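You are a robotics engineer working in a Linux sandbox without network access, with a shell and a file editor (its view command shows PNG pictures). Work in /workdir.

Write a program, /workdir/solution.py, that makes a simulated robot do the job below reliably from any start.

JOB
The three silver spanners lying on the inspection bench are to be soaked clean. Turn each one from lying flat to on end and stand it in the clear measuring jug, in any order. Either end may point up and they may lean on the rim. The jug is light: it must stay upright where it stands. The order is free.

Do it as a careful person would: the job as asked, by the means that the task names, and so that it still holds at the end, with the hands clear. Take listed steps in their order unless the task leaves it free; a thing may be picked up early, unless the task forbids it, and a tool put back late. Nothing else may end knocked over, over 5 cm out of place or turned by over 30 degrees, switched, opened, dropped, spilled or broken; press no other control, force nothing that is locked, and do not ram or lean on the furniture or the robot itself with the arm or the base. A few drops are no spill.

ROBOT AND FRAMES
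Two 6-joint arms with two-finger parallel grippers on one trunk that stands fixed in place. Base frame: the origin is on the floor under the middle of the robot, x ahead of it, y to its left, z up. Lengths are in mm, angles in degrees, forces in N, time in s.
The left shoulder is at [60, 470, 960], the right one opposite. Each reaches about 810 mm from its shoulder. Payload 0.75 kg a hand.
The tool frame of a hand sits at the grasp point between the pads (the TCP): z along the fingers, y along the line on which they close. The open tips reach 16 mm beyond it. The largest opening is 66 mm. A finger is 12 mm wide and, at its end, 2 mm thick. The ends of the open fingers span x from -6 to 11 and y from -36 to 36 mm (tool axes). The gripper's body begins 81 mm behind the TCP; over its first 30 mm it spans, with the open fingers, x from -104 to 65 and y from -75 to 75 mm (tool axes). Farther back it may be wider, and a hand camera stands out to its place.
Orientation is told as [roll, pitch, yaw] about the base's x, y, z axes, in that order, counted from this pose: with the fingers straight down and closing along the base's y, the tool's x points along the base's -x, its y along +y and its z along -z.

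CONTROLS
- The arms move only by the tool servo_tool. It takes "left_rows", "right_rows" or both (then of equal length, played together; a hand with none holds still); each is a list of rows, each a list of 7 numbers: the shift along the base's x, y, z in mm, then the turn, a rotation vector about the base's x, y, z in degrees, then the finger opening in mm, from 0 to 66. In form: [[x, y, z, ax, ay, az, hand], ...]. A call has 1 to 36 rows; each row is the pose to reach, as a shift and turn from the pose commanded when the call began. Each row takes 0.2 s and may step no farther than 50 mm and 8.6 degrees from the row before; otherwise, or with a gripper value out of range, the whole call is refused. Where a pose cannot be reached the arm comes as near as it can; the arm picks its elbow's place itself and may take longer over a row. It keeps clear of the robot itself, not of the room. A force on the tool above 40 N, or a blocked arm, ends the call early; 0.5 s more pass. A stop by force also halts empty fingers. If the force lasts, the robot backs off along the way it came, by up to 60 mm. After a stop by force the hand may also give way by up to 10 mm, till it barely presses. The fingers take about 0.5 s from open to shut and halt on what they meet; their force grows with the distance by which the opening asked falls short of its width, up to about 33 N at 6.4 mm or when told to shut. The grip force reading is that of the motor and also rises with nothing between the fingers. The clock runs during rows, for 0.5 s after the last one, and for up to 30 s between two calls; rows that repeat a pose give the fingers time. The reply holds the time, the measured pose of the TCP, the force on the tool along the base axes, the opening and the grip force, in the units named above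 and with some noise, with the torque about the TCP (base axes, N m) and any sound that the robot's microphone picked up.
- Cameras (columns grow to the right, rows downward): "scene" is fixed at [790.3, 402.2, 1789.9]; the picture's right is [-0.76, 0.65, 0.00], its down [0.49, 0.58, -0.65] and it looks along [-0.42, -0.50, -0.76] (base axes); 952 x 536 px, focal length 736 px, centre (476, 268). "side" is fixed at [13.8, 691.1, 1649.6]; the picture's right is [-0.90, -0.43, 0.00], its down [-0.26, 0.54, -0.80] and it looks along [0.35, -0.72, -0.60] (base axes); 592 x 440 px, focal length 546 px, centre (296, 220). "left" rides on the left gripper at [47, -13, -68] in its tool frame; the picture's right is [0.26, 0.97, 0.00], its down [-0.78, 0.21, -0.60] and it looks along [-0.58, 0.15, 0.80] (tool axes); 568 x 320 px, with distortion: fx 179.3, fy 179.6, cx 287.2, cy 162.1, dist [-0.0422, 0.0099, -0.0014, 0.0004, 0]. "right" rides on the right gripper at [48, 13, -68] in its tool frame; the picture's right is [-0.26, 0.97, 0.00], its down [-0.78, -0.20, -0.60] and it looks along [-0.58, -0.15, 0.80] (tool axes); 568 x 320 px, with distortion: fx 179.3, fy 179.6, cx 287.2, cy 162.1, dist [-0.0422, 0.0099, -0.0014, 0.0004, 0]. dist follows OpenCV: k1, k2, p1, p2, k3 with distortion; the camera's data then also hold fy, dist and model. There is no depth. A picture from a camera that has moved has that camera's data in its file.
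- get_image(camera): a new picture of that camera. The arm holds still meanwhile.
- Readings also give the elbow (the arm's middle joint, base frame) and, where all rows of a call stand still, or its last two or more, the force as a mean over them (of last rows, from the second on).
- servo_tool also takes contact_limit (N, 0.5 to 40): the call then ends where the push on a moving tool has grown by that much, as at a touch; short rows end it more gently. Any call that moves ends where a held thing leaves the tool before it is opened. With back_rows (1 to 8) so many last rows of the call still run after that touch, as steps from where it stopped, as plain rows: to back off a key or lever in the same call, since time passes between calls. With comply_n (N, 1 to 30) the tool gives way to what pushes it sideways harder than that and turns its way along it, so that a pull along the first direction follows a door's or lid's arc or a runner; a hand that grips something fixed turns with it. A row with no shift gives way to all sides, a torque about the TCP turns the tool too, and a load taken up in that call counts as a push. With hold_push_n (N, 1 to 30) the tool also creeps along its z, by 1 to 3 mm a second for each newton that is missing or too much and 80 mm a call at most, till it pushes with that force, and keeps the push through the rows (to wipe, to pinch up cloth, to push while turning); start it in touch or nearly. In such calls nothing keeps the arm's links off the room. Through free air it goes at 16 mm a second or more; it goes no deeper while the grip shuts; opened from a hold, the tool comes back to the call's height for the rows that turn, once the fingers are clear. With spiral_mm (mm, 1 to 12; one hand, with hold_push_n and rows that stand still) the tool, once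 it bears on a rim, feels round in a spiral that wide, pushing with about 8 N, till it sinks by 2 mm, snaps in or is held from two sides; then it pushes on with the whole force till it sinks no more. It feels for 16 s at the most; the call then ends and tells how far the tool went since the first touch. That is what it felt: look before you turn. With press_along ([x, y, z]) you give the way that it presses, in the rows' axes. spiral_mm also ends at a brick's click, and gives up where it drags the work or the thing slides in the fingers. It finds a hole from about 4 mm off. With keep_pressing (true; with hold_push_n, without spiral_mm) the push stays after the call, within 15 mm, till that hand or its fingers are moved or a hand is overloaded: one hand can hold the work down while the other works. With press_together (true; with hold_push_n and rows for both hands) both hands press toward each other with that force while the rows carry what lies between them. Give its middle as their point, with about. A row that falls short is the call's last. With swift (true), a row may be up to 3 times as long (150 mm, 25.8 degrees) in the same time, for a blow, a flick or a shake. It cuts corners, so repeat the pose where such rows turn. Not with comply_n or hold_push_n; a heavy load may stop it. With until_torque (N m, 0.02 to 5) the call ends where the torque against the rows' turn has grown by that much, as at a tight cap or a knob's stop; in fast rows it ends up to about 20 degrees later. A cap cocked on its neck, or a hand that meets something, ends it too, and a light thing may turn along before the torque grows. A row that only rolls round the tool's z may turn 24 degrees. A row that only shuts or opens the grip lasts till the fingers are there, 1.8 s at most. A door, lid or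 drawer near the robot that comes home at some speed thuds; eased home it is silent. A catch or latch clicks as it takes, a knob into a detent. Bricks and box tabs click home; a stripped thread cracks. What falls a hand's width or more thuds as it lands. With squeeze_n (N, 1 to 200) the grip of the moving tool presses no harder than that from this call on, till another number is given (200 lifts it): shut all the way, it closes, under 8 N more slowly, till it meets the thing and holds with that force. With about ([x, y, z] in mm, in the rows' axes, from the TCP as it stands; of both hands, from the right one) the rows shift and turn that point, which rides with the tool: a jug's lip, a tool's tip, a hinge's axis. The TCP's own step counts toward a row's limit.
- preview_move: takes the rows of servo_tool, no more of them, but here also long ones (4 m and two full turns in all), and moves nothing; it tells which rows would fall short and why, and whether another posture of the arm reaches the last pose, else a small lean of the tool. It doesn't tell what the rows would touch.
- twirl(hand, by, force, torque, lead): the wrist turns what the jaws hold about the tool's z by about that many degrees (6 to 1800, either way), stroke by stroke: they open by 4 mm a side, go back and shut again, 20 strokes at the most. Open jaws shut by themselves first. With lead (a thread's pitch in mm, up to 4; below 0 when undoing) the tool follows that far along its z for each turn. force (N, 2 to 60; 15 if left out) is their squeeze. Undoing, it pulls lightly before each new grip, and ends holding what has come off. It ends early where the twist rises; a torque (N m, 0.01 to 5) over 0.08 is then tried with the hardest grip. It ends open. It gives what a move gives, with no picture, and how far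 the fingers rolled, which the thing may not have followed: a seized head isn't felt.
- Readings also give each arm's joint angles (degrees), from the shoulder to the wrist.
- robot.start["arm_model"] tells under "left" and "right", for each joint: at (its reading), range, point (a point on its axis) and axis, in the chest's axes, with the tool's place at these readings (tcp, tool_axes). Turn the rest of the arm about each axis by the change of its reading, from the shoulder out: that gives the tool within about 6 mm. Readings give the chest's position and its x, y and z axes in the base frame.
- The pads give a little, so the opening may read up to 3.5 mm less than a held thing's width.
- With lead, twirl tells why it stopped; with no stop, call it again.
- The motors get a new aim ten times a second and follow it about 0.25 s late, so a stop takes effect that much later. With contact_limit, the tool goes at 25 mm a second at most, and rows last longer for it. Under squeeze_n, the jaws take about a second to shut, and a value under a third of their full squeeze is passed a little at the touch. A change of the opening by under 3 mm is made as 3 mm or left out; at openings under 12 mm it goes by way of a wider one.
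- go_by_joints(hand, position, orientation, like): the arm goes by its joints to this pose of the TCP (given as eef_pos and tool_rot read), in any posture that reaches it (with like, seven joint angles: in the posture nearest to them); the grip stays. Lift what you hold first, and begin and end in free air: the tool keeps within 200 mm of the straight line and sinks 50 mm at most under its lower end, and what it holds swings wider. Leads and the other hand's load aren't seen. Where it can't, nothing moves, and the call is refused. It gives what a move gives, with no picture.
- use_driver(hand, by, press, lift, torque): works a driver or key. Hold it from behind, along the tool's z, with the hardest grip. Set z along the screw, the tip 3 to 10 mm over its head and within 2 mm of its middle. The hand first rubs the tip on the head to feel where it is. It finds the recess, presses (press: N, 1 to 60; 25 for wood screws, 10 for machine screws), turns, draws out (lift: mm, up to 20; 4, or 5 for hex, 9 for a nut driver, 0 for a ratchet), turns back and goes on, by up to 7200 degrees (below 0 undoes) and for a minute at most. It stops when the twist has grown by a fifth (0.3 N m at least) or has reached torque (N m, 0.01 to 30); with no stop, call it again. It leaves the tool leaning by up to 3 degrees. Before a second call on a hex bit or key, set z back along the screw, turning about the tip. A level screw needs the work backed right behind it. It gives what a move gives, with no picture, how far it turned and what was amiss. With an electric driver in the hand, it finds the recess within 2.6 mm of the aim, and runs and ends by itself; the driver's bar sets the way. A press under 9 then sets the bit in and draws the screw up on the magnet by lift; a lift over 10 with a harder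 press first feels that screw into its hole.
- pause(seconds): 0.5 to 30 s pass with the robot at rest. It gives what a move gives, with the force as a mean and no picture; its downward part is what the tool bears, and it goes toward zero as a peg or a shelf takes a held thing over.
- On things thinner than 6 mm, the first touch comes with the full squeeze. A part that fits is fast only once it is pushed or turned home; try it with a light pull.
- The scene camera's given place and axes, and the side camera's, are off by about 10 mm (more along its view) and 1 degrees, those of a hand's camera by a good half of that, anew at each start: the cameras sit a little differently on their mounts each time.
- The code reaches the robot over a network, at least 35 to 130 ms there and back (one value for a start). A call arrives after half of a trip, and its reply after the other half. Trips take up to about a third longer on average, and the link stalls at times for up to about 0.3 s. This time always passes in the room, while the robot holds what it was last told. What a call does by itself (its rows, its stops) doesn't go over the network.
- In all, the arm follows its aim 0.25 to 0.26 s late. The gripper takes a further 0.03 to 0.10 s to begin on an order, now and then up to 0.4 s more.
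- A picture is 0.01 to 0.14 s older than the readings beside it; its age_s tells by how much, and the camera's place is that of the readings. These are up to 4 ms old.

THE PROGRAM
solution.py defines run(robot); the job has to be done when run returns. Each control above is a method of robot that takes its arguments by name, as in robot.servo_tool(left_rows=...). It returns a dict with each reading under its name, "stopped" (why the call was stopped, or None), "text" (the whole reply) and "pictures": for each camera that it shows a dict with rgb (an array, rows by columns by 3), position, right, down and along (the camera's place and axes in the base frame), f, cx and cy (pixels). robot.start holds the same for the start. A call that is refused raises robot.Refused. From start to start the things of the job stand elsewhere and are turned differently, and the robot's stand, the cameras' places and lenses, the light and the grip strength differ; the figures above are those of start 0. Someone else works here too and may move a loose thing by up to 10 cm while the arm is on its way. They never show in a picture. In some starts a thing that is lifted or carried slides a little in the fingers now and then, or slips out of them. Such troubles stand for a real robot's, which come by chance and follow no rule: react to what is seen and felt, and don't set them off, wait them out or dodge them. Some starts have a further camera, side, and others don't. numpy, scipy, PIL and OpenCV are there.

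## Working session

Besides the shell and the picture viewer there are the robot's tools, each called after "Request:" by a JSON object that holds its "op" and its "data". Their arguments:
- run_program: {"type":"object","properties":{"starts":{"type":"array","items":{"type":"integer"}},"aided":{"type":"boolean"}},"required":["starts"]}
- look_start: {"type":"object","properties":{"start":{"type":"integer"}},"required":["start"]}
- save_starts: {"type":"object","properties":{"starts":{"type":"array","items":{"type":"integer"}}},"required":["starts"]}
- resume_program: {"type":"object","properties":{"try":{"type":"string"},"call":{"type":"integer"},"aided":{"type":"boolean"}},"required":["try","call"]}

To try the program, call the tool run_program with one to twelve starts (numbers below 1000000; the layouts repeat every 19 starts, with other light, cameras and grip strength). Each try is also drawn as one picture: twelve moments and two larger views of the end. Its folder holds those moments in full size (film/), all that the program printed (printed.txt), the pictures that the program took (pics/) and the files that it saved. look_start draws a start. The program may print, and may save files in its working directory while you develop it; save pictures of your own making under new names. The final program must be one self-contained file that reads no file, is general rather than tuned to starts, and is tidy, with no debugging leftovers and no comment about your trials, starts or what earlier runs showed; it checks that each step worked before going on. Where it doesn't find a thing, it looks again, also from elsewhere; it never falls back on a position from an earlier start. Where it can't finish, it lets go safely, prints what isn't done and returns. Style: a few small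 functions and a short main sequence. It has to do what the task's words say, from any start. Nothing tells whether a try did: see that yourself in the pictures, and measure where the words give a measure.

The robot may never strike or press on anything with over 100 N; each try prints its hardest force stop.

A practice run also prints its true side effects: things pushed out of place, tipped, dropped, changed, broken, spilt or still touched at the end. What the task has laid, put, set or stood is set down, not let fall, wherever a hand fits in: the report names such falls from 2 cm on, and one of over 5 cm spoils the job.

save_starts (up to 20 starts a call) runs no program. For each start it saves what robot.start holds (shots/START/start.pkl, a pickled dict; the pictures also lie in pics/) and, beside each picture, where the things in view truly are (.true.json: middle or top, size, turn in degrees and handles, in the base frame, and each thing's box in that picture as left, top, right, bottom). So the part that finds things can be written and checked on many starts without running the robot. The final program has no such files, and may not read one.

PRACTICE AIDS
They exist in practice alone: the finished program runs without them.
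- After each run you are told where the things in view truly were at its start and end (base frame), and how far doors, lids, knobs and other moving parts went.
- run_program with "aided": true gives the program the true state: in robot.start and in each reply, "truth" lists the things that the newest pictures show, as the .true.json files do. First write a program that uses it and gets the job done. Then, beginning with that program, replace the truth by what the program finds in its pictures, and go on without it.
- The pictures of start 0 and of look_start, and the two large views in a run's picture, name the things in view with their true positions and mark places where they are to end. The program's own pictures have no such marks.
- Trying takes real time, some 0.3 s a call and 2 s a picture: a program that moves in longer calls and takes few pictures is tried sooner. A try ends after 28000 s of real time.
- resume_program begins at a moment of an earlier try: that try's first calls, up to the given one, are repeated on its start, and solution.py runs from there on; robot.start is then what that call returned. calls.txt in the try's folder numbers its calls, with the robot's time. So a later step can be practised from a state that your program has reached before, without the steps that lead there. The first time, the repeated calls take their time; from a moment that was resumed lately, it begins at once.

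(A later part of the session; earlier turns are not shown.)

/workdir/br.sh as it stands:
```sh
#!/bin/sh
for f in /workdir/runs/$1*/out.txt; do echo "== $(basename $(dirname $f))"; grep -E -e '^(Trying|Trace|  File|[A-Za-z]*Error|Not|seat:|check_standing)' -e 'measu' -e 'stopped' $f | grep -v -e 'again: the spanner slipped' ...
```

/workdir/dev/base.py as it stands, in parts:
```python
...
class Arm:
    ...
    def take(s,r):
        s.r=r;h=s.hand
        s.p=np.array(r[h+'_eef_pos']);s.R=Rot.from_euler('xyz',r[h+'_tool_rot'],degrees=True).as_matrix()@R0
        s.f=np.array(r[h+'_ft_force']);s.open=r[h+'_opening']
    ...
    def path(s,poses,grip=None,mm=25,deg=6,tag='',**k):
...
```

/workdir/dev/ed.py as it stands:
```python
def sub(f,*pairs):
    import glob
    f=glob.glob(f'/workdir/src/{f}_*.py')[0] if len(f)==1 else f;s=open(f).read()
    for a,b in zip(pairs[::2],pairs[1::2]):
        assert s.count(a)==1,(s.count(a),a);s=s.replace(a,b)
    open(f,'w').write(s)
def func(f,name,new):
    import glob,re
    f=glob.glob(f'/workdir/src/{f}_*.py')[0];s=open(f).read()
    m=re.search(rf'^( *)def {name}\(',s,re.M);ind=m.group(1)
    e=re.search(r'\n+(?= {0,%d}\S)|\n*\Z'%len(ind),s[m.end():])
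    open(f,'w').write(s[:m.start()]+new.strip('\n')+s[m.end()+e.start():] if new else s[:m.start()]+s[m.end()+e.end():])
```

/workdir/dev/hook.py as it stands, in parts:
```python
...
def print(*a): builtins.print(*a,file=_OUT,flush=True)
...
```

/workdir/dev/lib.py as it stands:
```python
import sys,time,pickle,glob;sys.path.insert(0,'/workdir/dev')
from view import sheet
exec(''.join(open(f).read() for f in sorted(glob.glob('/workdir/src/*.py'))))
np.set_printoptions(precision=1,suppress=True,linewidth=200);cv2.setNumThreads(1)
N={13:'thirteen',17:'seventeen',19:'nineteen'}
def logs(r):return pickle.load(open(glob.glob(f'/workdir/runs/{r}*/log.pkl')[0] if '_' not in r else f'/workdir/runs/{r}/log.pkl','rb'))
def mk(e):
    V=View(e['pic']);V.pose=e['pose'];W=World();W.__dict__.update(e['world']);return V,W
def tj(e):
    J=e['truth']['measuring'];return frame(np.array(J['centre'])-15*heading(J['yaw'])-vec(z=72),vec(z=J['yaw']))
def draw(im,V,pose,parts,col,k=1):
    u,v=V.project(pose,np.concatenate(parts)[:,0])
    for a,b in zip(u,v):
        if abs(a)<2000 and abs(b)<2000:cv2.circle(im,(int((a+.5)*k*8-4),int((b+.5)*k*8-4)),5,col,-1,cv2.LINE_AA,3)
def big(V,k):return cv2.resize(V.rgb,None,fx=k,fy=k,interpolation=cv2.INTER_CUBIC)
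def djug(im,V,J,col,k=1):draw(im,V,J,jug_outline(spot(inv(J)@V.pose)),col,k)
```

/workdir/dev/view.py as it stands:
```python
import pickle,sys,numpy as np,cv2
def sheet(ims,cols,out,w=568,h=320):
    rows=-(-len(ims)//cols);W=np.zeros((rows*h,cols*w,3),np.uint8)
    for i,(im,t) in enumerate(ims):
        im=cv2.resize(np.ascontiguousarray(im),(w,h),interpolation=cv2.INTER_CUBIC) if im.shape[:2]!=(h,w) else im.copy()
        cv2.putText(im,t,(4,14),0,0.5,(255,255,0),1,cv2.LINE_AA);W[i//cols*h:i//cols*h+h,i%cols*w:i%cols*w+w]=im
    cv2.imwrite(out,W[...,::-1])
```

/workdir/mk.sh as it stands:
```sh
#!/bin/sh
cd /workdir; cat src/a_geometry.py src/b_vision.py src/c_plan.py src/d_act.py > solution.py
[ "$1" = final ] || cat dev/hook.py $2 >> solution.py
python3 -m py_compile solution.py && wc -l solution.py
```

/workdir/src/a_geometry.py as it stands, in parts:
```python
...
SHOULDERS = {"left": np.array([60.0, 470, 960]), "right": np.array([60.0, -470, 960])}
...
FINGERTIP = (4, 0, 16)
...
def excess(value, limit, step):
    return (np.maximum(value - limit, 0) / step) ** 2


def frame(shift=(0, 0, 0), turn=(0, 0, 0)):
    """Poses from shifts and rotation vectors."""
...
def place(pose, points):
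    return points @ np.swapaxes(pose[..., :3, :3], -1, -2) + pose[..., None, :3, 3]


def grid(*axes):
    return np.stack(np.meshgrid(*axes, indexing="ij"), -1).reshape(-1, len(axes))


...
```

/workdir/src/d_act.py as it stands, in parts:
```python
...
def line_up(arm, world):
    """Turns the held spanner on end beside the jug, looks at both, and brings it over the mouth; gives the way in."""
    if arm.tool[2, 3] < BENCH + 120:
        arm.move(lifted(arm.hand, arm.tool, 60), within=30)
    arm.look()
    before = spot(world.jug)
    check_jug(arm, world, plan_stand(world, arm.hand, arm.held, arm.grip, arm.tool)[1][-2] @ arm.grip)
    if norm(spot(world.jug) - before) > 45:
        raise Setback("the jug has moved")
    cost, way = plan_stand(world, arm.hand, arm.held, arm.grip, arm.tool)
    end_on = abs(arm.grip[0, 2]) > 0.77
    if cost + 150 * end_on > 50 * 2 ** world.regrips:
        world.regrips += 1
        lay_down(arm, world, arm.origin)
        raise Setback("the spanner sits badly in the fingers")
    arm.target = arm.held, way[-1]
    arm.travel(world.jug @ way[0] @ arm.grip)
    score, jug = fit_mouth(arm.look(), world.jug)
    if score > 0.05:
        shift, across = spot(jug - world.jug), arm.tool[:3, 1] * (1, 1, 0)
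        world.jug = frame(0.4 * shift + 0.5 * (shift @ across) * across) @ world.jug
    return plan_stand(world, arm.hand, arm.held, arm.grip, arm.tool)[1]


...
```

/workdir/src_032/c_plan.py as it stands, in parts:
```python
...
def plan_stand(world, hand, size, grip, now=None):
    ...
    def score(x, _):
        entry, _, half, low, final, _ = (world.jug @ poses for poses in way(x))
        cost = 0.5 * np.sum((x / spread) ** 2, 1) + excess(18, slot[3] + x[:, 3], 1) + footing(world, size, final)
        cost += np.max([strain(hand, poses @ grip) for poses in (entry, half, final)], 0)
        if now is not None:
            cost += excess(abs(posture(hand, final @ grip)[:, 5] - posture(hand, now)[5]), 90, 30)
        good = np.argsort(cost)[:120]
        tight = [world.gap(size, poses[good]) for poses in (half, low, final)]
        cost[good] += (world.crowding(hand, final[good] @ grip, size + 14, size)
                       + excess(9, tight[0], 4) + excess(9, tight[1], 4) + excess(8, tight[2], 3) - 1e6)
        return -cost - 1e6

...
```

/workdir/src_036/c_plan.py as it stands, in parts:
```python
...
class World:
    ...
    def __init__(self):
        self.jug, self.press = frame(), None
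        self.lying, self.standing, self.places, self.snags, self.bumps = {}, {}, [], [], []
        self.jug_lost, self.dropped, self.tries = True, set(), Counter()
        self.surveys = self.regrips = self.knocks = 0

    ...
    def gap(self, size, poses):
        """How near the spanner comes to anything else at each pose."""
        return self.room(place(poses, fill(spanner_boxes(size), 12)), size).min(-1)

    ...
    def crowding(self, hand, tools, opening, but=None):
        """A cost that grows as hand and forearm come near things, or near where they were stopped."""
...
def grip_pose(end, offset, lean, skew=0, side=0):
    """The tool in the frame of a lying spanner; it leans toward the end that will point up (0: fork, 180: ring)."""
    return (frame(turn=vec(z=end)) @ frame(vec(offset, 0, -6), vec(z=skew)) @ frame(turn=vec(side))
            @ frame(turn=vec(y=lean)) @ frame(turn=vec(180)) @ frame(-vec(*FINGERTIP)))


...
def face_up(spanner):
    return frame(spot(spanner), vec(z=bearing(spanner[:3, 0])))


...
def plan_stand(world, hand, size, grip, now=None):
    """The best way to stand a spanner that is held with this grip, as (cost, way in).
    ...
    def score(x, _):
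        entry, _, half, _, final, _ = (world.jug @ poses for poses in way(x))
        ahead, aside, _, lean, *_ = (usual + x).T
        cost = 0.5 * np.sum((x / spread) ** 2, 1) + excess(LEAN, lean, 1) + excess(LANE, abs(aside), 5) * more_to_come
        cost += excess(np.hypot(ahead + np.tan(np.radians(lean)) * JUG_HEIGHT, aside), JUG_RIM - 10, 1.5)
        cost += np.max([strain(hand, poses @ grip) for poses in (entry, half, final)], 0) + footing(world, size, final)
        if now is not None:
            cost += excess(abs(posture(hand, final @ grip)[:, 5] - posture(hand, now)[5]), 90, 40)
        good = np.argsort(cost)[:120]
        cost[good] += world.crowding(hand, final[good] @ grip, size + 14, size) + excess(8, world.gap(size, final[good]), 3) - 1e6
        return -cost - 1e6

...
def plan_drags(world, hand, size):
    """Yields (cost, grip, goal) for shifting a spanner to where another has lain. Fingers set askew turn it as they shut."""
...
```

```bash
cd /workdir; grep -E "^(plan_pick|plan_stand|Trying|check_standing|fit_standing|seat|fit_mouth|note_grip)" runs/036_start343/out.txt | sed -E 's/ \([0-9.]+s\)//; s/ +/ /g; s/\[ /[/g' | cut -c1-170; grep -n "measu" runs/036_start343/out.txt | sed -E 's/ +/ /g; s/\[ /[/g' | cut -c1-260
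```

```text
plan_pick: left 13 tip[-46. 0. -6.] lean20 az180 side0 
plan_pick: left 13 tip[-46. 0. -6.] lean20 az180 side0 
note_grip: v5 0.19 tip[-63.8 -2.1 3. ] lean18 az-179 side0 true [0.7 2.3 4.7]
plan_stand: 7.2 foot[-22. 17.] lean18 az3 tool19 q[560. -54. 73. 31. 37. 145.] entry[550. -57. 59. 41. 34. 136.] centre [517.1 -31.8 947.3]
note_grip: v6 0.27 tip[-55.4 -0.3 -2.1] lean19 az-179 side-0 true [-5.6 6.6 5.3]
plan_stand: 8.0 foot[-15. 20.] lean18 az-4 tool20 q[560. -53. 73. 33. 38. 146.] entry[545. -55. 58. 40. 33. 137.] centre [521.6 -36.6 947.2]
note_grip: v7 0.20 tip[-54.5 -0.3 -2.7] lean19 az-180 side0 true [-8. 5.9 4.2]
fit_mouth: 0.047 [6. 6. 0.]
plan_stand: 9.0 foot[-20. 18.] lean18 az2 tool22 q[559. -54. 73. 36. 39. 141.] entry[549. -57. 59. 45. 36. 132.] centre [518.5 -32.2 947.4]
note_grip: v8 0.20 tip[-55.9 -0.7 -1.4] lean13 az-179 side-0 true [-7.9 6.7 8.1]
seat: True high -13 true 2.0 jugz -8 inside score 0.15 [1. 1.4 -8.6]
fit_standing: 0.31 15->2
check_standing: 13:2
plan_pick: left 17 tip[0. 0. -6.] lean20 az180 side0 drag to [286.6 3.2 866. ]
plan_pick: left 17 tip[0. 0. -6.] lean20 az180 side0 drag to [286.8 4.2 866. ]
plan_pick: left 17 tip[-46. 0. -6.] lean20 az180 side0 
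plan_pick: left 17 tip[-46. 0. -6.] lean20 az180 side0 
note_grip: v16 0.20 tip[-57.8 -1.3 -1.4] lean20 az-179 side1 true [1.6 2.4 5.7]
plan_stand: 5.6 foot[-11. -22.] lean17 az13 tool11 q[567. -55. 72. 21. 38. 152.] entry[552. -56. 57. 31. 33. 147.] centre [500. -62.1 960.4]
note_grip: v17 0.24 tip[-52.2 0.7 3.3] lean23 az180 side1 true [-9.4 -7.5 -4.3]
plan_stand: 8.1 foot[-14. -22.] lean17 az9 tool13 q[573. -54. 71. 21. 43. 154.] entry[560. -55. 57. 28. 38. 150.] centre [497.2 -61.6 960.5]
note_grip: v18 0.19 tip[-52. -0.9 -1.3] lean26 az179 side0 true [-9.2 5.5 8.8]
fit_mouth: 0.093 [2. 10. 0.]
plan_stand: 10.5 foot[-15. -22.] lean17 az5 tool13 q[576. -54. 70. 19. 47. 156.] entry[564. -54. 56. 24. 42. 154.] centre [495. -62.3 960.7]
note_grip: v19 0.19 tip[-52.4 -0.8 -1.1] lean24 az180 side-0 true [-8.3 6.9 9.6]
seat: True high -12 true 2.0 jugz -8 inside score 0.11 [-2.3 -1.3 -6.4]
fit_standing: 0.23 9->2
fit_standing: 0.21 3->3
check_standing: 13:3 17:2
plan_pick: right 19 tip[0. 0. -6.] lean44 az-12 side0 drag to [343.6 1.1 866. ]
plan_pick: right 19 tip[38. 0. -6.] lean44 az-12 side0 drag to [355.6 0.5 866. ]
plan_pick: right 19 tip[17.8 0. -6. ] lean28 az0 side0 
plan_pick: right 19 tip[17.8 0. -6. ] lean28 az0 side0 
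note_grip: v27 0.24 tip[27.5 -0.5 -0.3] lean29 az0 side0 true [6.2 4.3 0.7]
plan_stand: 14.7 foot[-1. 4.] lean18 az-17 tool-13 q[532. 48. 70. -16. 41. -154.] entry[517. 52. 53. -29. 39. -146.] centre [523.7 -19.2 966.7]
note_grip: v28 0.30 tip[34.6 -1.1 0.9] lean29 az1 side-0 true [9.2 -6.2 0.4]
note_grip: v29 0.16 tip[14.8 -0.8 1. ] lean32 az2 side0 true [-0.8 -6.2 2.1]
plan_stand: 15.1 foot[-2. -1.] lean18 az-8 tool-12 q[537. 48. 69. -15. 43. -159.] entry[522. 51. 53. -22. 40. -154.] centre [523.3 -19.6 966.9]
note_grip: v30 0.15 tip[22.9 -0.5 -1.1] lean31 az1 side0 true [-1.8 -5.8 0.7]
fit_mouth: 0.101 [2. 2. 0.]
plan_stand: 14.5 foot[-1. 5.] lean18 az-19 tool-14 q[542. 48. 70. -16. 45. -153.] entry[530. 53. 54. -29. 44. -146.] centre [524.2 -20. 966.7]
note_grip: v31 0.16 tip[26.6 -0.6 -1.3] lean22 az1 side0 true [1.2 -4.7 2.5]
seat: True high 12 true 20.0 jugz -2 inside score 0.08 [-11.5 -1.2 0.3]
Trying again: the spanner did not reach the jug's floor
note_grip: v32 0.18 tip[25.8 -0.5 -1.6] lean22 az1 side0 true [-0.3 -5.4 0.3]
plan_stand: 17.7 foot[-4. -23.] lean19 az5 tool-27 q[532. 52. 72. -38. 42. -138.] entry[511. 54. 55. -45. 38. -130.] centre [539.3 -47.9 966. ]
note_grip: v33 0.29 tip[26.6 -0.5 -2. ] lean21 az1 side0 true [0.3 -5.3 -3. ]
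plan_stand: 20.5 foot[-3. -24.] lean18 az12 tool-18 q[503. 48. 72. -39. 29. -140.] entry[492. 49. 55. -39. 27. -138.] centre [536.7 -47.9 966.9]
note_grip: v34 0.20 tip[27.1 -0.5 -1.7] lean22 az1 side-0 true [0.9 -6.8 -1. ]
fit_mouth: 0.144 [-2. 1. 0.]
plan_stand: 18.1 foot[-3. -24.] lean19 az11 tool-19 q[509. 49. 71. -37. 32. -142.] entry[488. 50. 54. -40. 28. -136.] centre [538.1 -46.6 966.2]
note_grip: v35 0.17 tip[26.9 -0.6 -1.3] lean16 az0 side1 true [0.7 -5.8 0.1]
seat: True high 14 true 17.0 jugz -1 inside score 0.04 [12.8 1.9 -5.3]
fit_standing: 0.11 26->30
fit_standing: 0.16 13->8
fit_standing: 0.24 7->2
check_standing: 13:2 17:13 19:26
71: #40 84s stand/withdraw l n6 d[-8 4 44 0 -1 0 26] p[515 -31 1003] F[0 1 -8] o25.9 [measu [515 -38 932] y2 t0 z0] [thirt [513 -36 939] y133 t58 z1]
183: #109 220s lower/seat l n1 d[0 0 7 0 0 0 0] p[501 -55 1006] F[-3 7 0] o15.7 [measu [513 -37 932] y0 t0 z0] [seven [491 -54 959] y140 t68 z2] [thirt [511 -35 939] y131 t58 z1]
301: #177 364s stand/lower r n1 d[5 -1 0 0 0 0 0] p[498 -27 1062] F[-10 -9 -3] o20.3 [ninet [506 -27 1030] y30 t75 z64] [measu [514 -38 932] y1 t0 z0] [seven [502 -63 953] y141 t59 z2]
302: #178 365s stand/lower r n4 d[7 3 -36 -2 3 0 0] p[505 -24 1028] F[-13 -13 -5] o20.3 [ninet [512 -26 996] y30 t71 z32] [measu [518 -52 932] y10 t0 z0] [seven [512 -78 953] y151 t60 z1] [thirt [516 -51 939] y140 t58 z1]
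337: #198 400s stand/lower r n6 d[37 8 -41 -6 4 -1 0] p[512 -51 1069] F[-14 -14 -4] o20.3 [ninet [525 -53 1039] y55 t81 z70] [measu [524 -60 932] y11 t0 z0] [seven [520 -89 956] y157 t66 z0] [thirt [523 -57 939] y144 t59 z1]
338: #199 401s stand/lower r n1 d[3 -4 -2 -1 0 -1 0] p[514 -54 1068] F[-12 -12 -5] o20.3 [ninet [527 -56 1038] y58 t80 z69] [measu [526 -66 932] y11 t0 z0] [seven [522 -95 956] y158 t66 z0] [thirt [525 -62 939] y144 t59 z1]
339: #200 402s stand/lower r n5 d[5 7 -42 -4 3 -1 0] p[522 -51 1025] F[-13 -15 -2] o20.3 [ninet [534 -55 995] y57 t76 z27] [measu [545 -84 932] y7 t0 z0] [seven [539 -112 956] y154 t67 z0] [thirt [545 -80 939] y140 t59 z1]
341: #202 406s lower/seat r n2 d[0 0 23 0 0 0 0] p[522 -44 1012] F[-12 -15 -3] o19.9 [ninet [531 -50 982] y53 t69 z17] [measu [544 -83 932] y8 t0 z0] [seven [540 -112 957] y158 t70 z-1] [thirt [544 -80 939] y138 t61 z0]
346: #204 409s withdraw/set_jaws r n2 d[0 0 0 0 0 0 34] p[524 -45 1013] F[3 0 1] o33.9 [ninet [542 -60 960] y23 t60 z2] [measu [543 -81 934] y8 t1 z-1] [seven [541 -103 958] y164 t91 z0] [thirt [544 -76 941] y142 t61 z1]
347: #205 411s stand/withdraw r n6 d[-11 -2 41 0 0 1 34] p[517 -43 1032] F[-1 -1 -9] o33.9 [ninet [542 -62 959] y21 t60 z1] [measu [543 -83 932] y8 t0 z0] [seven [541 -105 957] y162 t90 z-2] [thirt [545 -78 940] y141 t60 z1]
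```

```bash
cd /workdir; cat dev/t_pp.py; cat dev/t_seq.py
```

```text
from lib import *
def g(G):return f"tip{place(G,np.array([FINGERTIP]))[0][0]:.0f} lean{np.degrees(np.arcsin(G[2,0]*np.sign(G[2,2]))):.0f} az{bearing(G[:3,1])-90:.0f} side{np.degrees(G[2,1]):.0f}"
for r in sys.argv[1:]:
    L=logs(r);e=L[3];_,W=mk(e);hands=[e['hand'],({'left','right'}-{e['hand']}).pop()];print(r,spot(W.jug),spot(W.press),round(bearing(W.press[:3,0])))
    for k in range(7):
        if not W.lying:break
        t=time.time();h,n,G,goal=plan_pick(W,hands);hands.sort(key=lambda x:x!=h);c=W.cost(h,face_up(W.lying[n])@G[None],n)[0]
        if goal is not None:print('  ',h,n,g(G),f'{c:.0f} drag',spot(goal));W.lying[n]=goal;continue
        s,way=plan_stand(W,h,n,G);print('  ',h,n,g(G),f'pick {c:.0f} stand {s:.0f}',posture(h,W.jug@way[-2]@G).round(),f'{time.time()-t:.1f}s');W.lying.pop(n);W.standing[n]=way[-1]
from lib import *
if len(sys.argv)>2:exec(open(sys.argv[2]).read())
def one(f):
    L=pickle.load(open(f,'rb'));o=[];rng=np.random.default_rng(0)
    for slide in ((0,0),(0,1),(1,1)):
        M={};cs=[];im=np.full((200,170,3),255,np.uint8);px=lambda p:np.int32(np.c_[85-p[:,1]*1.3,120-p[:,0]*1.3])
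        for r in (47,57):cv2.circle(im,(85,120),int(r*1.3),(150,150,150),1)
        for i,e in enumerate(L):
            if '_seat' in e['who'] and e['held'] not in M:
                W=World();W.__dict__.update(e['world']);W.standing=dict(M);W.snags=[];s=e['held'];c,way=plan_stand(W,e['hand'],s,L[i-1]['grip'],L[i-1]['tool']);cs.append(f'{c:.0f}')
                if not M:R=frame(turn=vec(z=-bearing(spot(W.jug)-SHOULDERS[e['hand']])))
                P=way[-1];end=np.sign(P[2,0]);ft=foot_of(s,P)*(1,1,0);az=bearing(P[:3,0]*end)
                while len(M)<2 and slide[len(M)] and norm(ft)<41:ft=ft-heading(az)
                M[s]=at_rest(s,end,ft,az,az+180*(P[:3,2]@heading(az)<0)) if len(M)<2 else way[-2]
                for part in spanner_outline(s):
                    for seg in part:cv2.polylines(im,[px(place(R@M[s],seg))],False,[(0,150,0),(0,0,255),(255,0,0)][len(M)-1],1,cv2.LINE_AA)
        o.append((im,f"{f.split('/')[-2].replace('start','')} "+' '.join(cs)))
    return o
from multiprocessing import Pool
ims=sum(Pool(2).map(one,sorted(sum([glob.glob(f'/workdir/runs/{a}*/log.pkl') for a in sys.argv[1].split(',')],[]))),[])
for im,t in ims:cv2.putText(im,t,(2,12),0,0.45,(0,0,0))
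ims=[im for im,t in ims];ims+=[ims[0]*0]*(-len(ims)%9)
cv2.imwrite('/tmp/s.png',np.vstack([np.hstack(ims[i:i+9]) for i in range(0,len(ims),9)])[...,::-1])
```

```bash
cd /workdir/dev; export OMP_NUM_THREADS=1 OPENBLAS_NUM_THREADS=1
cat > /tmp/e.py <<'EOF'
import sys;sys.path.insert(0,'/workdir/dev')
from ed import *
func('c','plan_pick','''
def ways_to_take(world, hands, size):
    """Yields (cost, hand that stands the spanner, its grip, first move), with and without a drag by one of the hands before."""
    spanner, near = face_up(world.lying[size]), 52 - 1.8 * size
    end, offset, lean = np.r_[grid([0], [near], range(-4, 38, 8)), grid([180], [near + 3, 38, 46], range(-4, 38, 8))].T
    grips = grip_pose(end, offset, lean)
    drags = [(cost + 3 * i, hand, grip, goal) for i, hand in enumerate(hands) for cost, grip, goal in plan_drags(world, hand, size)]
    for hand in SHOULDERS:
        crosswise = bool(world.standing) and hand != world.filling_hand
        liking = 25 * crosswise + ((lean - 8) / 20) ** 4 + (offset - near) * (1 + 4 * world.regrips) / 15
        for cost, grip in zip(liking + world.cost(hand, spanner @ grips, size), grips) if hand in hands else []:
            yield cost + 3 * hands.index(hand), hand, grip, (hand, size, grip, None)
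        for drag_cost, dragger, drag, goal in drags:
            for cost, grip in zip(liking + world.cost(hand, goal @ grips, size), grips):
                yield cost + drag_cost + 3 * (hand != dragger), hand, grip, (dragger, size, drag, goal)


def plan_pick(world, hands):
    """The next move, as (hand, size, grip, goal). With a goal, the spanner is first to be laid there, where it is easier to take.

    The shortest goes first if it can, as the fingers reach deepest into the jug for it.
    One hand stands them all if it can, so that they lean side by side.
    """
    sizes = sorted(world.lying, key=lambda size: (world.tries[size] // 4, size))
    options = [(cost + 20 * rank, size, *rest) for rank, size in enumerate(sizes) for cost, *rest in ways_to_take(world, hands, size)]
    best, choice, stand_costs = np.inf, None, {}
    for cost, size, hand, grip, move in sorted(options, key=lambda option: option[0]):
        key = hand, size, grip.tobytes()
        if key not in stand_costs and cost + 1 < best and len(stand_costs) < 30:
            stand_costs[key] = plan_stand(world, hand, size, grip)[0]
            if cost + stand_costs[key] < best:
                best, choice = cost + stand_costs[key], move
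    return choice
''')
sub('c','self.jug, self.press = frame(), None','self.jug, self.press, self.filling_hand = frame(), None, None',
'entry, _, half, _, final, _ = (world','entry, _, half, low, final, _ = (world',
'''        cost[good] += world.crowding(hand, final[good] @ grip, size + 14, size) + excess(8, world.gap(size, final[good]), 3) - 1e6
''','''        gaps = world.gap(size, np.array([half, low, final])[:, good]).min(0)
        cost[good] += world.crowding(hand, final[good] @ grip, size + 14, size) + excess(8, gaps, 3) - 1e6
''')
sub('d','''    arm.target = arm.held, way[-1]
''','''    arm.target, world.filling_hand = (arm.held, way[-1]), arm.hand
''')
EOF
python3 /tmp/e.py
cat > t_pp.py <<'EOF'
from lib import *
def g(G):return f"{place(G,np.array([FINGERTIP]))[0][0]:.0f}/{np.degrees(np.arcsin(G[2,0]*np.sign(G[2,2]))):.0f}"
def one(r):
    L=logs(r);e=L[3];_,W=mk(e);hands=[e['hand'],({'left','right'}-{e['hand']}).pop()];o=f"{r[-3:]}({int(r[-3:])%19})";t=time.time()
    for k in range(8):
        if not W.lying:break
        h,n,G,goal=plan_pick(W,hands);hands.sort(key=lambda x:x!=h);h2,n2,G2,goal2=plan_pick(W,[h]);c=W.cost(h,face_up(W.lying[n])@G[None],n)[0]
        if n2!=n or (goal is None)!=(goal2 is None):o+=' DIFF'
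        if goal is not None:o+=f' | {h[0]}{n} drag {c:.0f}';W.lying[n]=goal;continue
        s,way=plan_stand(W,h,n,G);o+=f' | {h[0].upper()}{n} {g(G)} p{c:.0f} s{s:.0f}';W.lying.pop(n);W.standing[n]=way[-1];W.filling_hand=h
    return o+f' {time.time()-t:.0f}s'
from multiprocessing import Pool
print('\n'.join(Pool(2).map(one,[f.split('/')[-2] for a in sys.argv[1:] for f in sorted(glob.glob(f'/workdir/runs/{a}*/log.pkl'))],1)))
EOF
time python3 t_pp.py 035 036
```

```text
330(7) | L13 -46/28 p0 s3 | L17 -46/28 p0 s1 | L19 -38/28 p3 s3 29s
331(8) | R13 29/36 p0 s8 | R17 21/36 p0 s11 | r19 drag 0 | R19 18/36 p0 s8 36s
332(9) | R13 29/36 p0 s5 | R17 21/28 p0 s9 | r19 drag 1 | R19 18/36 p0 s8 38s
333(10) | L13 -46/20 p0 s12 | L17 -46/20 p0 s6 | l19 drag 0 | L19 -46/20 p0 s3 37s
334(11) | R13 29/36 p0 s7 | R17 21/36 p0 s8 | r19 drag 0 | R19 18/36 p0 s7 30s
335(12) | R13 29/36 p0 s8 | R17 21/36 p0 s8 | r19 drag 0 | R19 18/36 p0 s9 35s
336(13) | L13 -46/28 p0 s2 | L17 -46/20 p0 s4 | l19 drag 0 | L19 -46/20 p0 s2 36s
337(14) | R13 29/36 p0 s8 | R17 21/28 p0 s9 | R19 18/36 p2 s9 26s
338(15) | R13 29/36 p0 s7 | R17 21/36 p0 s10 | r19 drag 1 | R19 18/36 p0 s8 27s
339(16) | L13 -46/20 p0 s13 | L17 -46/20 p0 s7 | l19 drag 0 | L19 -46/20 p0 s4 38s
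340(17) | R13 29/36 p0 s9 | R17 21/28 p0 s18 | R19 18/36 p0 s10 31s
341(18) | L13 -46/28 p0 s3 | L17 -46/20 p0 s4 | L19 -46/20 p0 s2 24s
342(0) | R13 29/36 p0 s8 | R17 21/28 p0 s9 | r19 drag 0 | R19 18/36 p0 s8 37s
343(1) | R13 29/36 p0 s6 | R17 21/36 p0 s10 | r19 drag 0 | R19 18/36 p0 s7 29s
344(2) | R13 29/36 p5 s5 | R17 21/28 p0 s9 | r19 drag 0 | R19 -46/20 p3 s2 28s
345(3) | R13 29/36 p4 s5 | R17 21/28 p0 s9 | r19 drag 0 | R19 -46/20 p2 s3 30s
346(4) | L13 -46/12 p0 s41 | L17 -46/20 p0 s23 | l19 drag 0 | L19 -46/4 p7 s29 49s
347(5) | R13 29/36 p5 s5 | R17 21/28 p0 s9 | r19 drag 1 | R19 -46/20 p3 s2 31s
348(6) | R13 29/28 p0 s19 | R17 21/28 p0 s22 | r19 drag 0 | R19 18/28 p0 s20 29s
351(9) | R13 29/36 p0 s5 | R17 21/36 p0 s6 | r19 drag 0 | R19 18/36 p0 s8 35s
real	5m38.058s
user	10m19.311s
sys	0m5.704s
```

```bash
cd /workdir; ./mk.sh
```

```text
1341 solution.py
```

Request:
{"op": "run_program", "data": {"starts": [343,352,353,354,355,356,357,358], "aided": true}}

```text
start 343: the program ran to its end; ended at 389 s after 194 calls; force stops 0; side effects: none; picture: runs/041_start343/film.png
truly, at the start (base frame, mm): nineteen millimetre spanner middle [390.0, 0.0, 865.0], turned -90.0 degrees; measuring jug middle [515.0, -40.0, 932.0], turned 0.0 degrees; seventeen millimetre spanner middle [330.0, 0.0, 865.0], turned -90.0 degrees; thirteen millimetre spanner middle [270.0, 0.0, 864.0], turned -90.0 degrees; press lever middle [402.0, 306.0, 1180.0], turned to -0.0 degrees (shut 0.0, open 100.0); press ram middle [360.0, 250.0, 1052.0], slid to -0.0 (shut 0.0, open 60.0); oil can middle [360.0, 550.0, 953.0], turned -15.0 degrees; rubber stamp middle [550.0, 430.0, 899.0], turned -10.0 degrees; steel end plug middle [495.0, 315.0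, 871.0], turned 50.0 degrees; oil pad tin middle [535.0, 560.0, 870.0], turned -90.0 degrees; degreaser spray bottle trigger middle [680.0, 601.0, 1040.0], turned to -0.0 degrees (shut 0.0, open 20.0); steel end plug middle [510.0, 240.0, 871.0], turned -20.0 degrees; degreaser spray bottle middle [680.0, 570.0, 972.0], turned -90.0 degrees
truly, at the end (base frame, mm): nineteen millimetre spanner middle [511.0, -34.0, 960.0], turned 32.0 degrees; measuring jug middle [514.0, -40.0, 932.0], turned 0.0 degrees; seventeen millimetre spanner middle [513.0, -34.0, 952.0], turned -3.0 degrees; thirteen millimetre spanner middle [519.0, -42.0, 941.0], turned 57.0 degrees; press lever middle [402.0, 306.0, 1180.0], turned to -0.0 degrees (shut 0.0, open 100.0); press ram middle [360.0, 250.0, 1052.0], slid to -0.0 (shut 0.0, open 60.0); oil can middle [360.0, 550.0, 953.0], turned -15.0 degrees
truly, parts that move: press lever turns from 0 (shut) to 100 (open) degrees: -0 at the start, -0 to -0 on the way, -0 at the end; press ram slides from 0 (shut) to 60 (open) mm: -0 at the start, -0 to -0 on the way, -0 at the end; degreaser spray bottle trigger turns from 0 (shut) to 20 (open) degrees: -0 at the start, -0 to -0 on the way, -0 at the end; jaw drawer slides from 0 (shut) to 380 (open) mm: 0 at the start, 0 to 0 on the way, 0 at the end

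start 352: the program ran to its end; ended at 823 s after 378 calls; force stops 0; side effects: spanner on the floor; picture: runs/041_start352/film.png
truly, at the start (base frame, mm): nineteen millimetre spanner middle [440.0, 50.0, 865.0], turned -90.0 degrees; measuring jug middle [565.0, 10.0, 932.0], turned 0.0 degrees; seventeen millimetre spanner middle [380.0, 50.0, 865.0], turned -90.0 degrees; thirteen millimetre spanner middle [320.0, 50.0, 864.0], turned -90.0 degrees; press ram middle [410.0, 300.0, 1052.0], slid to -0.0 (shut 0.0, open 60.0); press lever middle [452.0, 356.0, 1180.0], turned to -0.0 degrees (shut 0.0, open 100.0); steel end plug middle [550.0, 220.0, 871.0], turned -90.0 degrees
truly, at the end (base frame, mm): nineteen millimetre spanner middle [569.0, 3.0, 956.0], turned 139.0 degrees; measuring jug middle [564.0, 10.0, 932.0], turned 0.0 degrees; seventeen millimetre spanner middle [561.0, -23.0, 959.0], turned 154.0 degrees; press lever middle [452.0, 356.0, 1180.0], turned to -0.0 degrees (shut 0.0, open 100.0); press ram middle [410.0, 300.0, 1052.0], slid to -0.0 (shut 0.0, open 60.0); oil can middle [410.0, 600.0, 953.0], turned -15.0 degrees
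truly, parts that move: press ram slides from 0 (shut) to 60 (open) mm: -0 at the start, -0 to -0 on the way, -0 at the end; press lever turns from 0 (shut) to 100 (open) degrees: -0 at the start, -0 to -0 on the way, -0 at the end; jaw drawer slides from 0 (shut) to 380 (open) mm: 0 at the start, 0 to 0 on the way, 0 at the end

start 353: the program ran to its end; ended at 358 s after 179 calls; force stops 0; side effects: none; picture: runs/041_start353/film.png
truly, at the start (base frame, mm): nineteen millimetre spanner middle [390.0, 0.0, 865.0], turned -90.0 degrees; measuring jug middle [515.0, -40.0, 932.0], turned 0.0 degrees; seventeen millimetre spanner middle [330.0, 0.0, 865.0], turned -90.0 degrees; thirteen millimetre spanner middle [270.0, 0.0, 864.0], turned -90.0 degrees; press lever middle [402.0, 306.0, 1180.0], turned to -0.0 degrees (shut 0.0, open 100.0); press ram middle [360.0, 250.0, 1052.0], slid to -0.0 (shut 0.0, open 60.0); oil can middle [360.0, 550.0, 953.0], turned -15.0 degrees; rubber stamp middle [550.0, 430.0, 899.0], turned -10.0 degrees; steel end plug middle [495.0, 315.0, 871.0], turned 50.0 degrees; oil pad tin middle [535.0, 560.0, 870.0], turned -90.0 degrees; degreaser spray bottle trigger middle [680.0, 601.0, 1040.0], turned to -0.0 degrees (shut 0.0, open 20.0); steel end plug middle [510.0, 240.0, 871.0], turned -20.0 degrees
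truly, at the end (base frame, mm): nineteen millimetre spanner middle [499.0, -25.0, 959.0], turned 47.0 degrees; measuring jug middle [510.0, -42.0, 932.0], turned -5.0 degrees; seventeen millimetre spanner middle [508.0, -41.0, 952.0], turned -13.0 degrees; thirteen millimetre spanner middle [508.0, -40.0, 939.0], turned 63.0 degrees; press lever middle [402.0, 306.0, 1180.0], turned to -0.0 degrees (shut 0.0, open 100.0); press ram middle [360.0, 250.0, 1052.0], slid to -0.0 (shut 0.0, open 60.0); oil can middle [360.0, 550.0, 953.0], turned -15.0 degrees
truly, parts that move: press lever turns from 0 (shut) to 100 (open) degrees: -0 at the start, -0 to -0 on the way, -0 at the end; press ram slides from 0 (shut) to 60 (open) mm: -0 at the start, -0 to -0 on the way, -0 at the end; degreaser spray bottle trigger turns from 0 (shut) to 20 (open) degrees: -0 at the start, -0 to -0 on the way, -0 at the end; jaw drawer slides from 0 (shut) to 380 (open) mm: 0 at the start, 0 to 0 on the way, 0 at the end

start 354: the program ran to its end; ended at 350 s after 179 calls; force stops 0; side effects: none; picture: runs/041_start354/film.png
truly, at the start (base frame, mm): nineteen millimetre spanner middle [440.0, -50.0, 865.0], turned -90.0 degrees; measuring jug middle [565.0, -90.0, 932.0], turned 0.0 degrees; seventeen millimetre spanner middle [380.0, -50.0, 865.0], turned -90.0 degrees; thirteen millimetre spanner middle [320.0, -50.0, 864.0], turned -90.0 degrees; press lever middle [452.0, 256.0, 1180.0], turned to -0.0 degrees (shut 0.0, open 100.0); oil can middle [410.0, 500.0, 953.0], turned -15.0 degrees; press ram middle [410.0, 200.0, 1052.0], slid to -0.0 (shut 0.0, open 60.0); oil pad tin middle [585.0, 510.0, 870.0], turned -90.0 degrees; rubber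 stamp middle [600.0, 380.0, 899.0], turned -10.0 degrees
truly, at the end (base frame, mm): nineteen millimetre spanner middle [562.0, -90.0, 961.0], turned 23.0 degrees; measuring jug middle [564.0, -90.0, 932.0], turned 0.0 degrees; seventeen millimetre spanner middle [563.0, -88.0, 952.0], turned -9.0 degrees; thirteen millimetre spanner middle [567.0, -97.0, 941.0], turned 42.0 degrees; oil can middle [410.0, 500.0, 953.0], turned -15.0 degrees; press lever middle [452.0, 256.0, 1180.0], turned to -0.0 degrees (shut 0.0, open 100.0); press ram middle [410.0, 200.0, 1052.0], slid to -0.0 (shut 0.0, open 60.0)
truly, parts that move: press lever turns from 0 (shut) to 100 (open) degrees: -0 at the start, -0 to -0 on the way, -0 at the end; press ram slides from 0 (shut) to 60 (open) mm: -0 at the start, -0 to -0 on the way, -0 at the end; jaw drawer slides from 0 (shut) to 380 (open) mm: 0 at the start, 0 to 0 on the way, 0 at the end

start 355: the program ran to its end; ended at 388 s after 189 calls; force stops 0; side effects: none; picture: runs/041_start355/film.png
truly, at the start (base frame, mm): nineteen millimetre spanner middle [390.0, 150.0, 865.0], turned -90.0 degrees; measuring jug middle [515.0, 110.0, 932.0], turned 0.0 degrees; seventeen millimetre spanner middle [330.0, 150.0, 865.0], turned -90.0 degrees; thirteen millimetre spanner middle [270.0, 150.0, 864.0], turned -90.0 degrees; press ram middle [360.0, 400.0, 1052.0], slid to -0.0 (shut 0.0, open 60.0); press lever middle [402.0, 456.0, 1180.0], turned to -0.0 degrees (shut 0.0, open 100.0); steel end plug middle [500.0, 320.0, 871.0], turned -90.0 degrees; steel end plug middle [510.0, 390.0, 871.0], turned -20.0 degrees
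truly, at the end (base frame, mm): nineteen millimetre spanner middle [515.0, 84.0, 966.0], turned 171.0 degrees; measuring jug middle [515.0, 109.0, 932.0], turned 1.0 degrees; seventeen millimetre spanner middle [519.0, 112.0, 950.0], turned 157.0 degrees; thirteen millimetre spanner middle [522.0, 99.0, 944.0], turned 131.0 degrees; press lever middle [402.0, 456.0, 1180.0], turned to -0.0 degrees (shut 0.0, open 100.0); press ram middle [360.0, 400.0, 1052.0], slid to -0.0 (shut 0.0, open 60.0); oil can middle [360.0, 700.0, 953.0], turned -15.0 degrees; steel end plug middle [495.0, 465.0, 871.0], turned 50.0 degrees
truly, parts that move: press ram slides from 0 (shut) to 60 (open) mm: -0 at the start, -0 to -0 on the way, -0 at the end; press lever turns from 0 (shut) to 100 (open) degrees: -0 at the start, -0 to -0 on the way, -0 at the end; jaw drawer slides from 0 (shut) to 380 (open) mm: 0 at the start, 0 to 0 on the way, 0 at the end

start 356: the program ran to its end; ended at 357 s after 180 calls; force stops 0; side effects: none; picture: runs/041_start356/film.png
truly, at the start (base frame, mm): nineteen millimetre spanner middle [440.0, -50.0, 865.0], turned -90.0 degrees; measuring jug middle [565.0, -90.0, 932.0], turned 0.0 degrees; seventeen millimetre spanner middle [380.0, -50.0, 865.0], turned -90.0 degrees; thirteen millimetre spanner middle [320.0, -50.0, 864.0], turned -90.0 degrees; press lever middle [452.0, 256.0, 1180.0], turned to -0.0 degrees (shut 0.0, open 100.0); oil can middle [410.0, 500.0, 953.0], turned -15.0 degrees; press ram middle [410.0, 200.0, 1052.0], slid to -0.0 (shut 0.0, open 60.0); oil pad tin middle [585.0, 510.0, 870.0], turned -90.0 degrees; rubber stamp middle [600.0, 380.0, 899.0], turned -10.0 degrees
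truly, at the end (base frame, mm): nineteen millimetre spanner middle [559.0, -71.0, 962.0], turned 21.0 degrees; measuring jug middle [565.0, -90.0, 932.0], turned 0.0 degrees; seventeen millimetre spanner middle [569.0, -90.0, 952.0], turned 34.0 degrees; thirteen millimetre spanner middle [557.0, -66.0, 944.0], turned -145.0 degrees; oil can middle [410.0, 500.0, 953.0], turned -15.0 degrees; press lever middle [452.0, 256.0, 1180.0], turned to -0.0 degrees (shut 0.0, open 100.0); press ram middle [410.0, 200.0, 1052.0], slid to -0.0 (shut 0.0, open 60.0)
truly, parts that move: press lever turns from 0 (shut) to 100 (open) degrees: -0 at the start, -0 to -0 on the way, -0 at the end; press ram slides from 0 (shut) to 60 (open) mm: -0 at the start, -0 to -0 on the way, -0 at the end; jaw drawer slides from 0 (shut) to 380 (open) mm: 0 at the start, 0 to 0 on the way, 0 at the end

start 357: the program ran to its end; ended at 296 s after 146 calls; force stops 0; side effects: none; picture: runs/041_start357/film.png
truly, at the start (base frame, mm): nineteen millimetre spanner middle [440.0, -50.0, 865.0], turned -90.0 degrees; measuring jug middle [565.0, -90.0, 932.0], turned 0.0 degrees; seventeen millimetre spanner middle [380.0, -50.0, 865.0], turned -90.0 degrees; thirteen millimetre spanner middle [320.0, -50.0, 864.0], turned -90.0 degrees; press lever middle [452.0, 256.0, 1180.0], turned to -0.0 degrees (shut 0.0, open 100.0); oil can middle [410.0, 500.0, 953.0], turned -15.0 degrees; press ram middle [410.0, 200.0, 1052.0], slid to -0.0 (shut 0.0, open 60.0); oil pad tin middle [585.0, 510.0, 870.0], turned -90.0 degrees; rubber stamp middle [600.0, 380.0, 899.0], turned -10.0 degrees
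truly, at the end (base frame, mm): nineteen millimetre spanner middle [553.0, -78.0, 961.0], turned 23.0 degrees; measuring jug middle [560.0, -89.0, 932.0], turned -3.0 degrees; seventeen millimetre spanner middle [558.0, -73.0, 955.0], turned 1.0 degrees; thirteen millimetre spanner middle [562.0, -92.0, 941.0], turned 38.0 degrees; oil can middle [410.0, 500.0, 953.0], turned -15.0 degrees; press lever middle [452.0, 256.0, 1180.0], turned to -0.0 degrees (shut 0.0, open 100.0); press ram middle [410.0, 200.0, 1052.0], slid to -0.0 (shut 0.0, open 60.0)
truly, parts that move: press lever turns from 0 (shut) to 100 (open) degrees: -0 at the start, -0 to -0 on the way, -0 at the end; press ram slides from 0 (shut) to 60 (open) mm: -0 at the start, -0 to -0 on the way, -0 at the end; jaw drawer slides from 0 (shut) to 380 (open) mm: 0 at the start, 0 to 0 on the way, 0 at the end

start 358: the program ran to its end; ended at 363 s after 184 calls; force stops 0; side effects: none; picture: runs/041_start358/film.png
truly, at the start (base frame, mm): nineteen millimetre spanner middle [490.0, 100.0, 865.0], turned -90.0 degrees; measuring jug middle [615.0, 60.0, 932.0], turned 0.0 degrees; seventeen millimetre spanner middle [430.0, 100.0, 865.0], turned -90.0 degrees; thirteen millimetre spanner middle [370.0, 100.0, 864.0], turned -90.0 degrees; press ram middle [460.0, 350.0, 1052.0], slid to -0.0 (shut 0.0, open 60.0); press lever middle [502.0, 406.0, 1180.0], turned to -0.0 degrees (shut 0.0, open 100.0)
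truly, at the end (base frame, mm): nineteen millimetre spanner middle [608.0, 42.0, 956.0], turned 159.0 degrees; measuring jug middle [611.0, 60.0, 932.0], turned 1.0 degrees; seventeen millimetre spanner middle [620.0, 45.0, 955.0], turned -170.0 degrees; thirteen millimetre spanner middle [611.0, 75.0, 941.0], turned 164.0 degrees; press ram middle [460.0, 350.0, 1052.0], slid to -0.0 (shut 0.0, open 60.0); press lever middle [502.0, 406.0, 1180.0], turned to -0.0 degrees (shut 0.0, open 100.0); oil can middle [460.0, 650.0, 953.0], turned -15.0 degrees
truly, parts that move: press ram slides from 0 (shut) to 60 (open) mm: -0 at the start, -0 to -0 on the way, -0 at the end; press lever turns from 0 (shut) to 100 (open) degrees: -0 at the start, -0 to -0 on the way, -0 at the end; jaw drawer slides from 0 (shut) to 380 (open) mm: 0 at the start, 0 to 0 on the way, 0 at the end
```

```bash
cd /workdir; ./br.sh 041
```

```text
== 041_start343
seat high 1 true 3.0;fs 13:2;seat high 3 true 3.0;fs 13:2 17:5;seat high -3 true 3.0;fs 13:5 17:4 19:9;
== 041_start352
!spanner is not between the fingers as planned;!spanner did not lie where it was; #83 next_step/line_up SLIP [thirt [363 104 868] y-71 t174 z-1];!spanner did not lie where it was;seat high 6 true 4.0;fs 19:1;!spanner has moved; #194 lay_down/reach SLIP [seven [385 51 865] y-90 t1 z-2] [thirt [367 105 868] y-71 t174 z-1];!fingers missed the shank;!spanner did not lie where it was;seat high -1 true 3.0;fs 19:5 17:3;!spanner did not lie where it was;Not done, or not seen to be: standing the 13 mm spanner in the jug;
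== 041_start353
seat high -4 true 2.0;fs 13:3;seat high -4 true 4.0; #81 withdraw/set_jaws [measu [510 -42 933] y-5 t0 z0];fs 13:3 17:8;seat high 9 true 15.0;!spanner did not reach the jug's floor;seat high -1 true 4.0;fs 13:5 17:5 19:7;
== 041_start354
seat high -3 true 2.0;fs 13:3;seat high -0 true 4.0;fs 13:2 17:5;seat high 10 true 16.0;!spanner did not reach the jug's floor;seat high 3 true 4.0;fs 13:4 17:4 19:10;
== 041_start355
 #16 next_step/withdraw SLIP [thirt [270 153 864] y-90 t1 z-2];seat high -0 true 2.0;fs 13:2;seat high 4 true 3.0;fs 13:2 17:1; #137 next_step/withdraw SLIP [ninet [336 153 865] y-77 t1 z-2];seat high 0 true 3.0;fs 13:2 17:2 19:9;
== 041_start356
!spanner has moved;seat high -2 true 2.0;fs 13:2;seat high -0 true 2.0;fs 13:1 17:3;seat high 2 true 4.0;fs 13:4 17:4 19:9;
== 041_start357
seat high -1 true 3.0;fs 13:2;seat high -1 true 3.0; #81 withdraw/set_jaws [measu [561 -89 932] y-3 t0 z0];fs 13:2 17:7;!spanner has moved;seat high -0 true 4.0;fs 13:2 17:8 19:10;
== 041_start358
 #34 stand/lower [measu [613 61 932] y0 t0 z0];seat high -6 true 2.0; #40 withdraw/set_jaws [measu [613 62 933] y-1 t1 z0]; #41 stand/withdraw [measu [613 61 932] y-1 t0 z0];fs 13:4;seat high -8 true 2.0;fs 13:4 17:2;!spanner sits badly in the fingers; #162 lower/seat [measu [611 60 932] y1 t0 z0];seat high -4 true 2.0;fs 13:10 17:6 19:2;
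```

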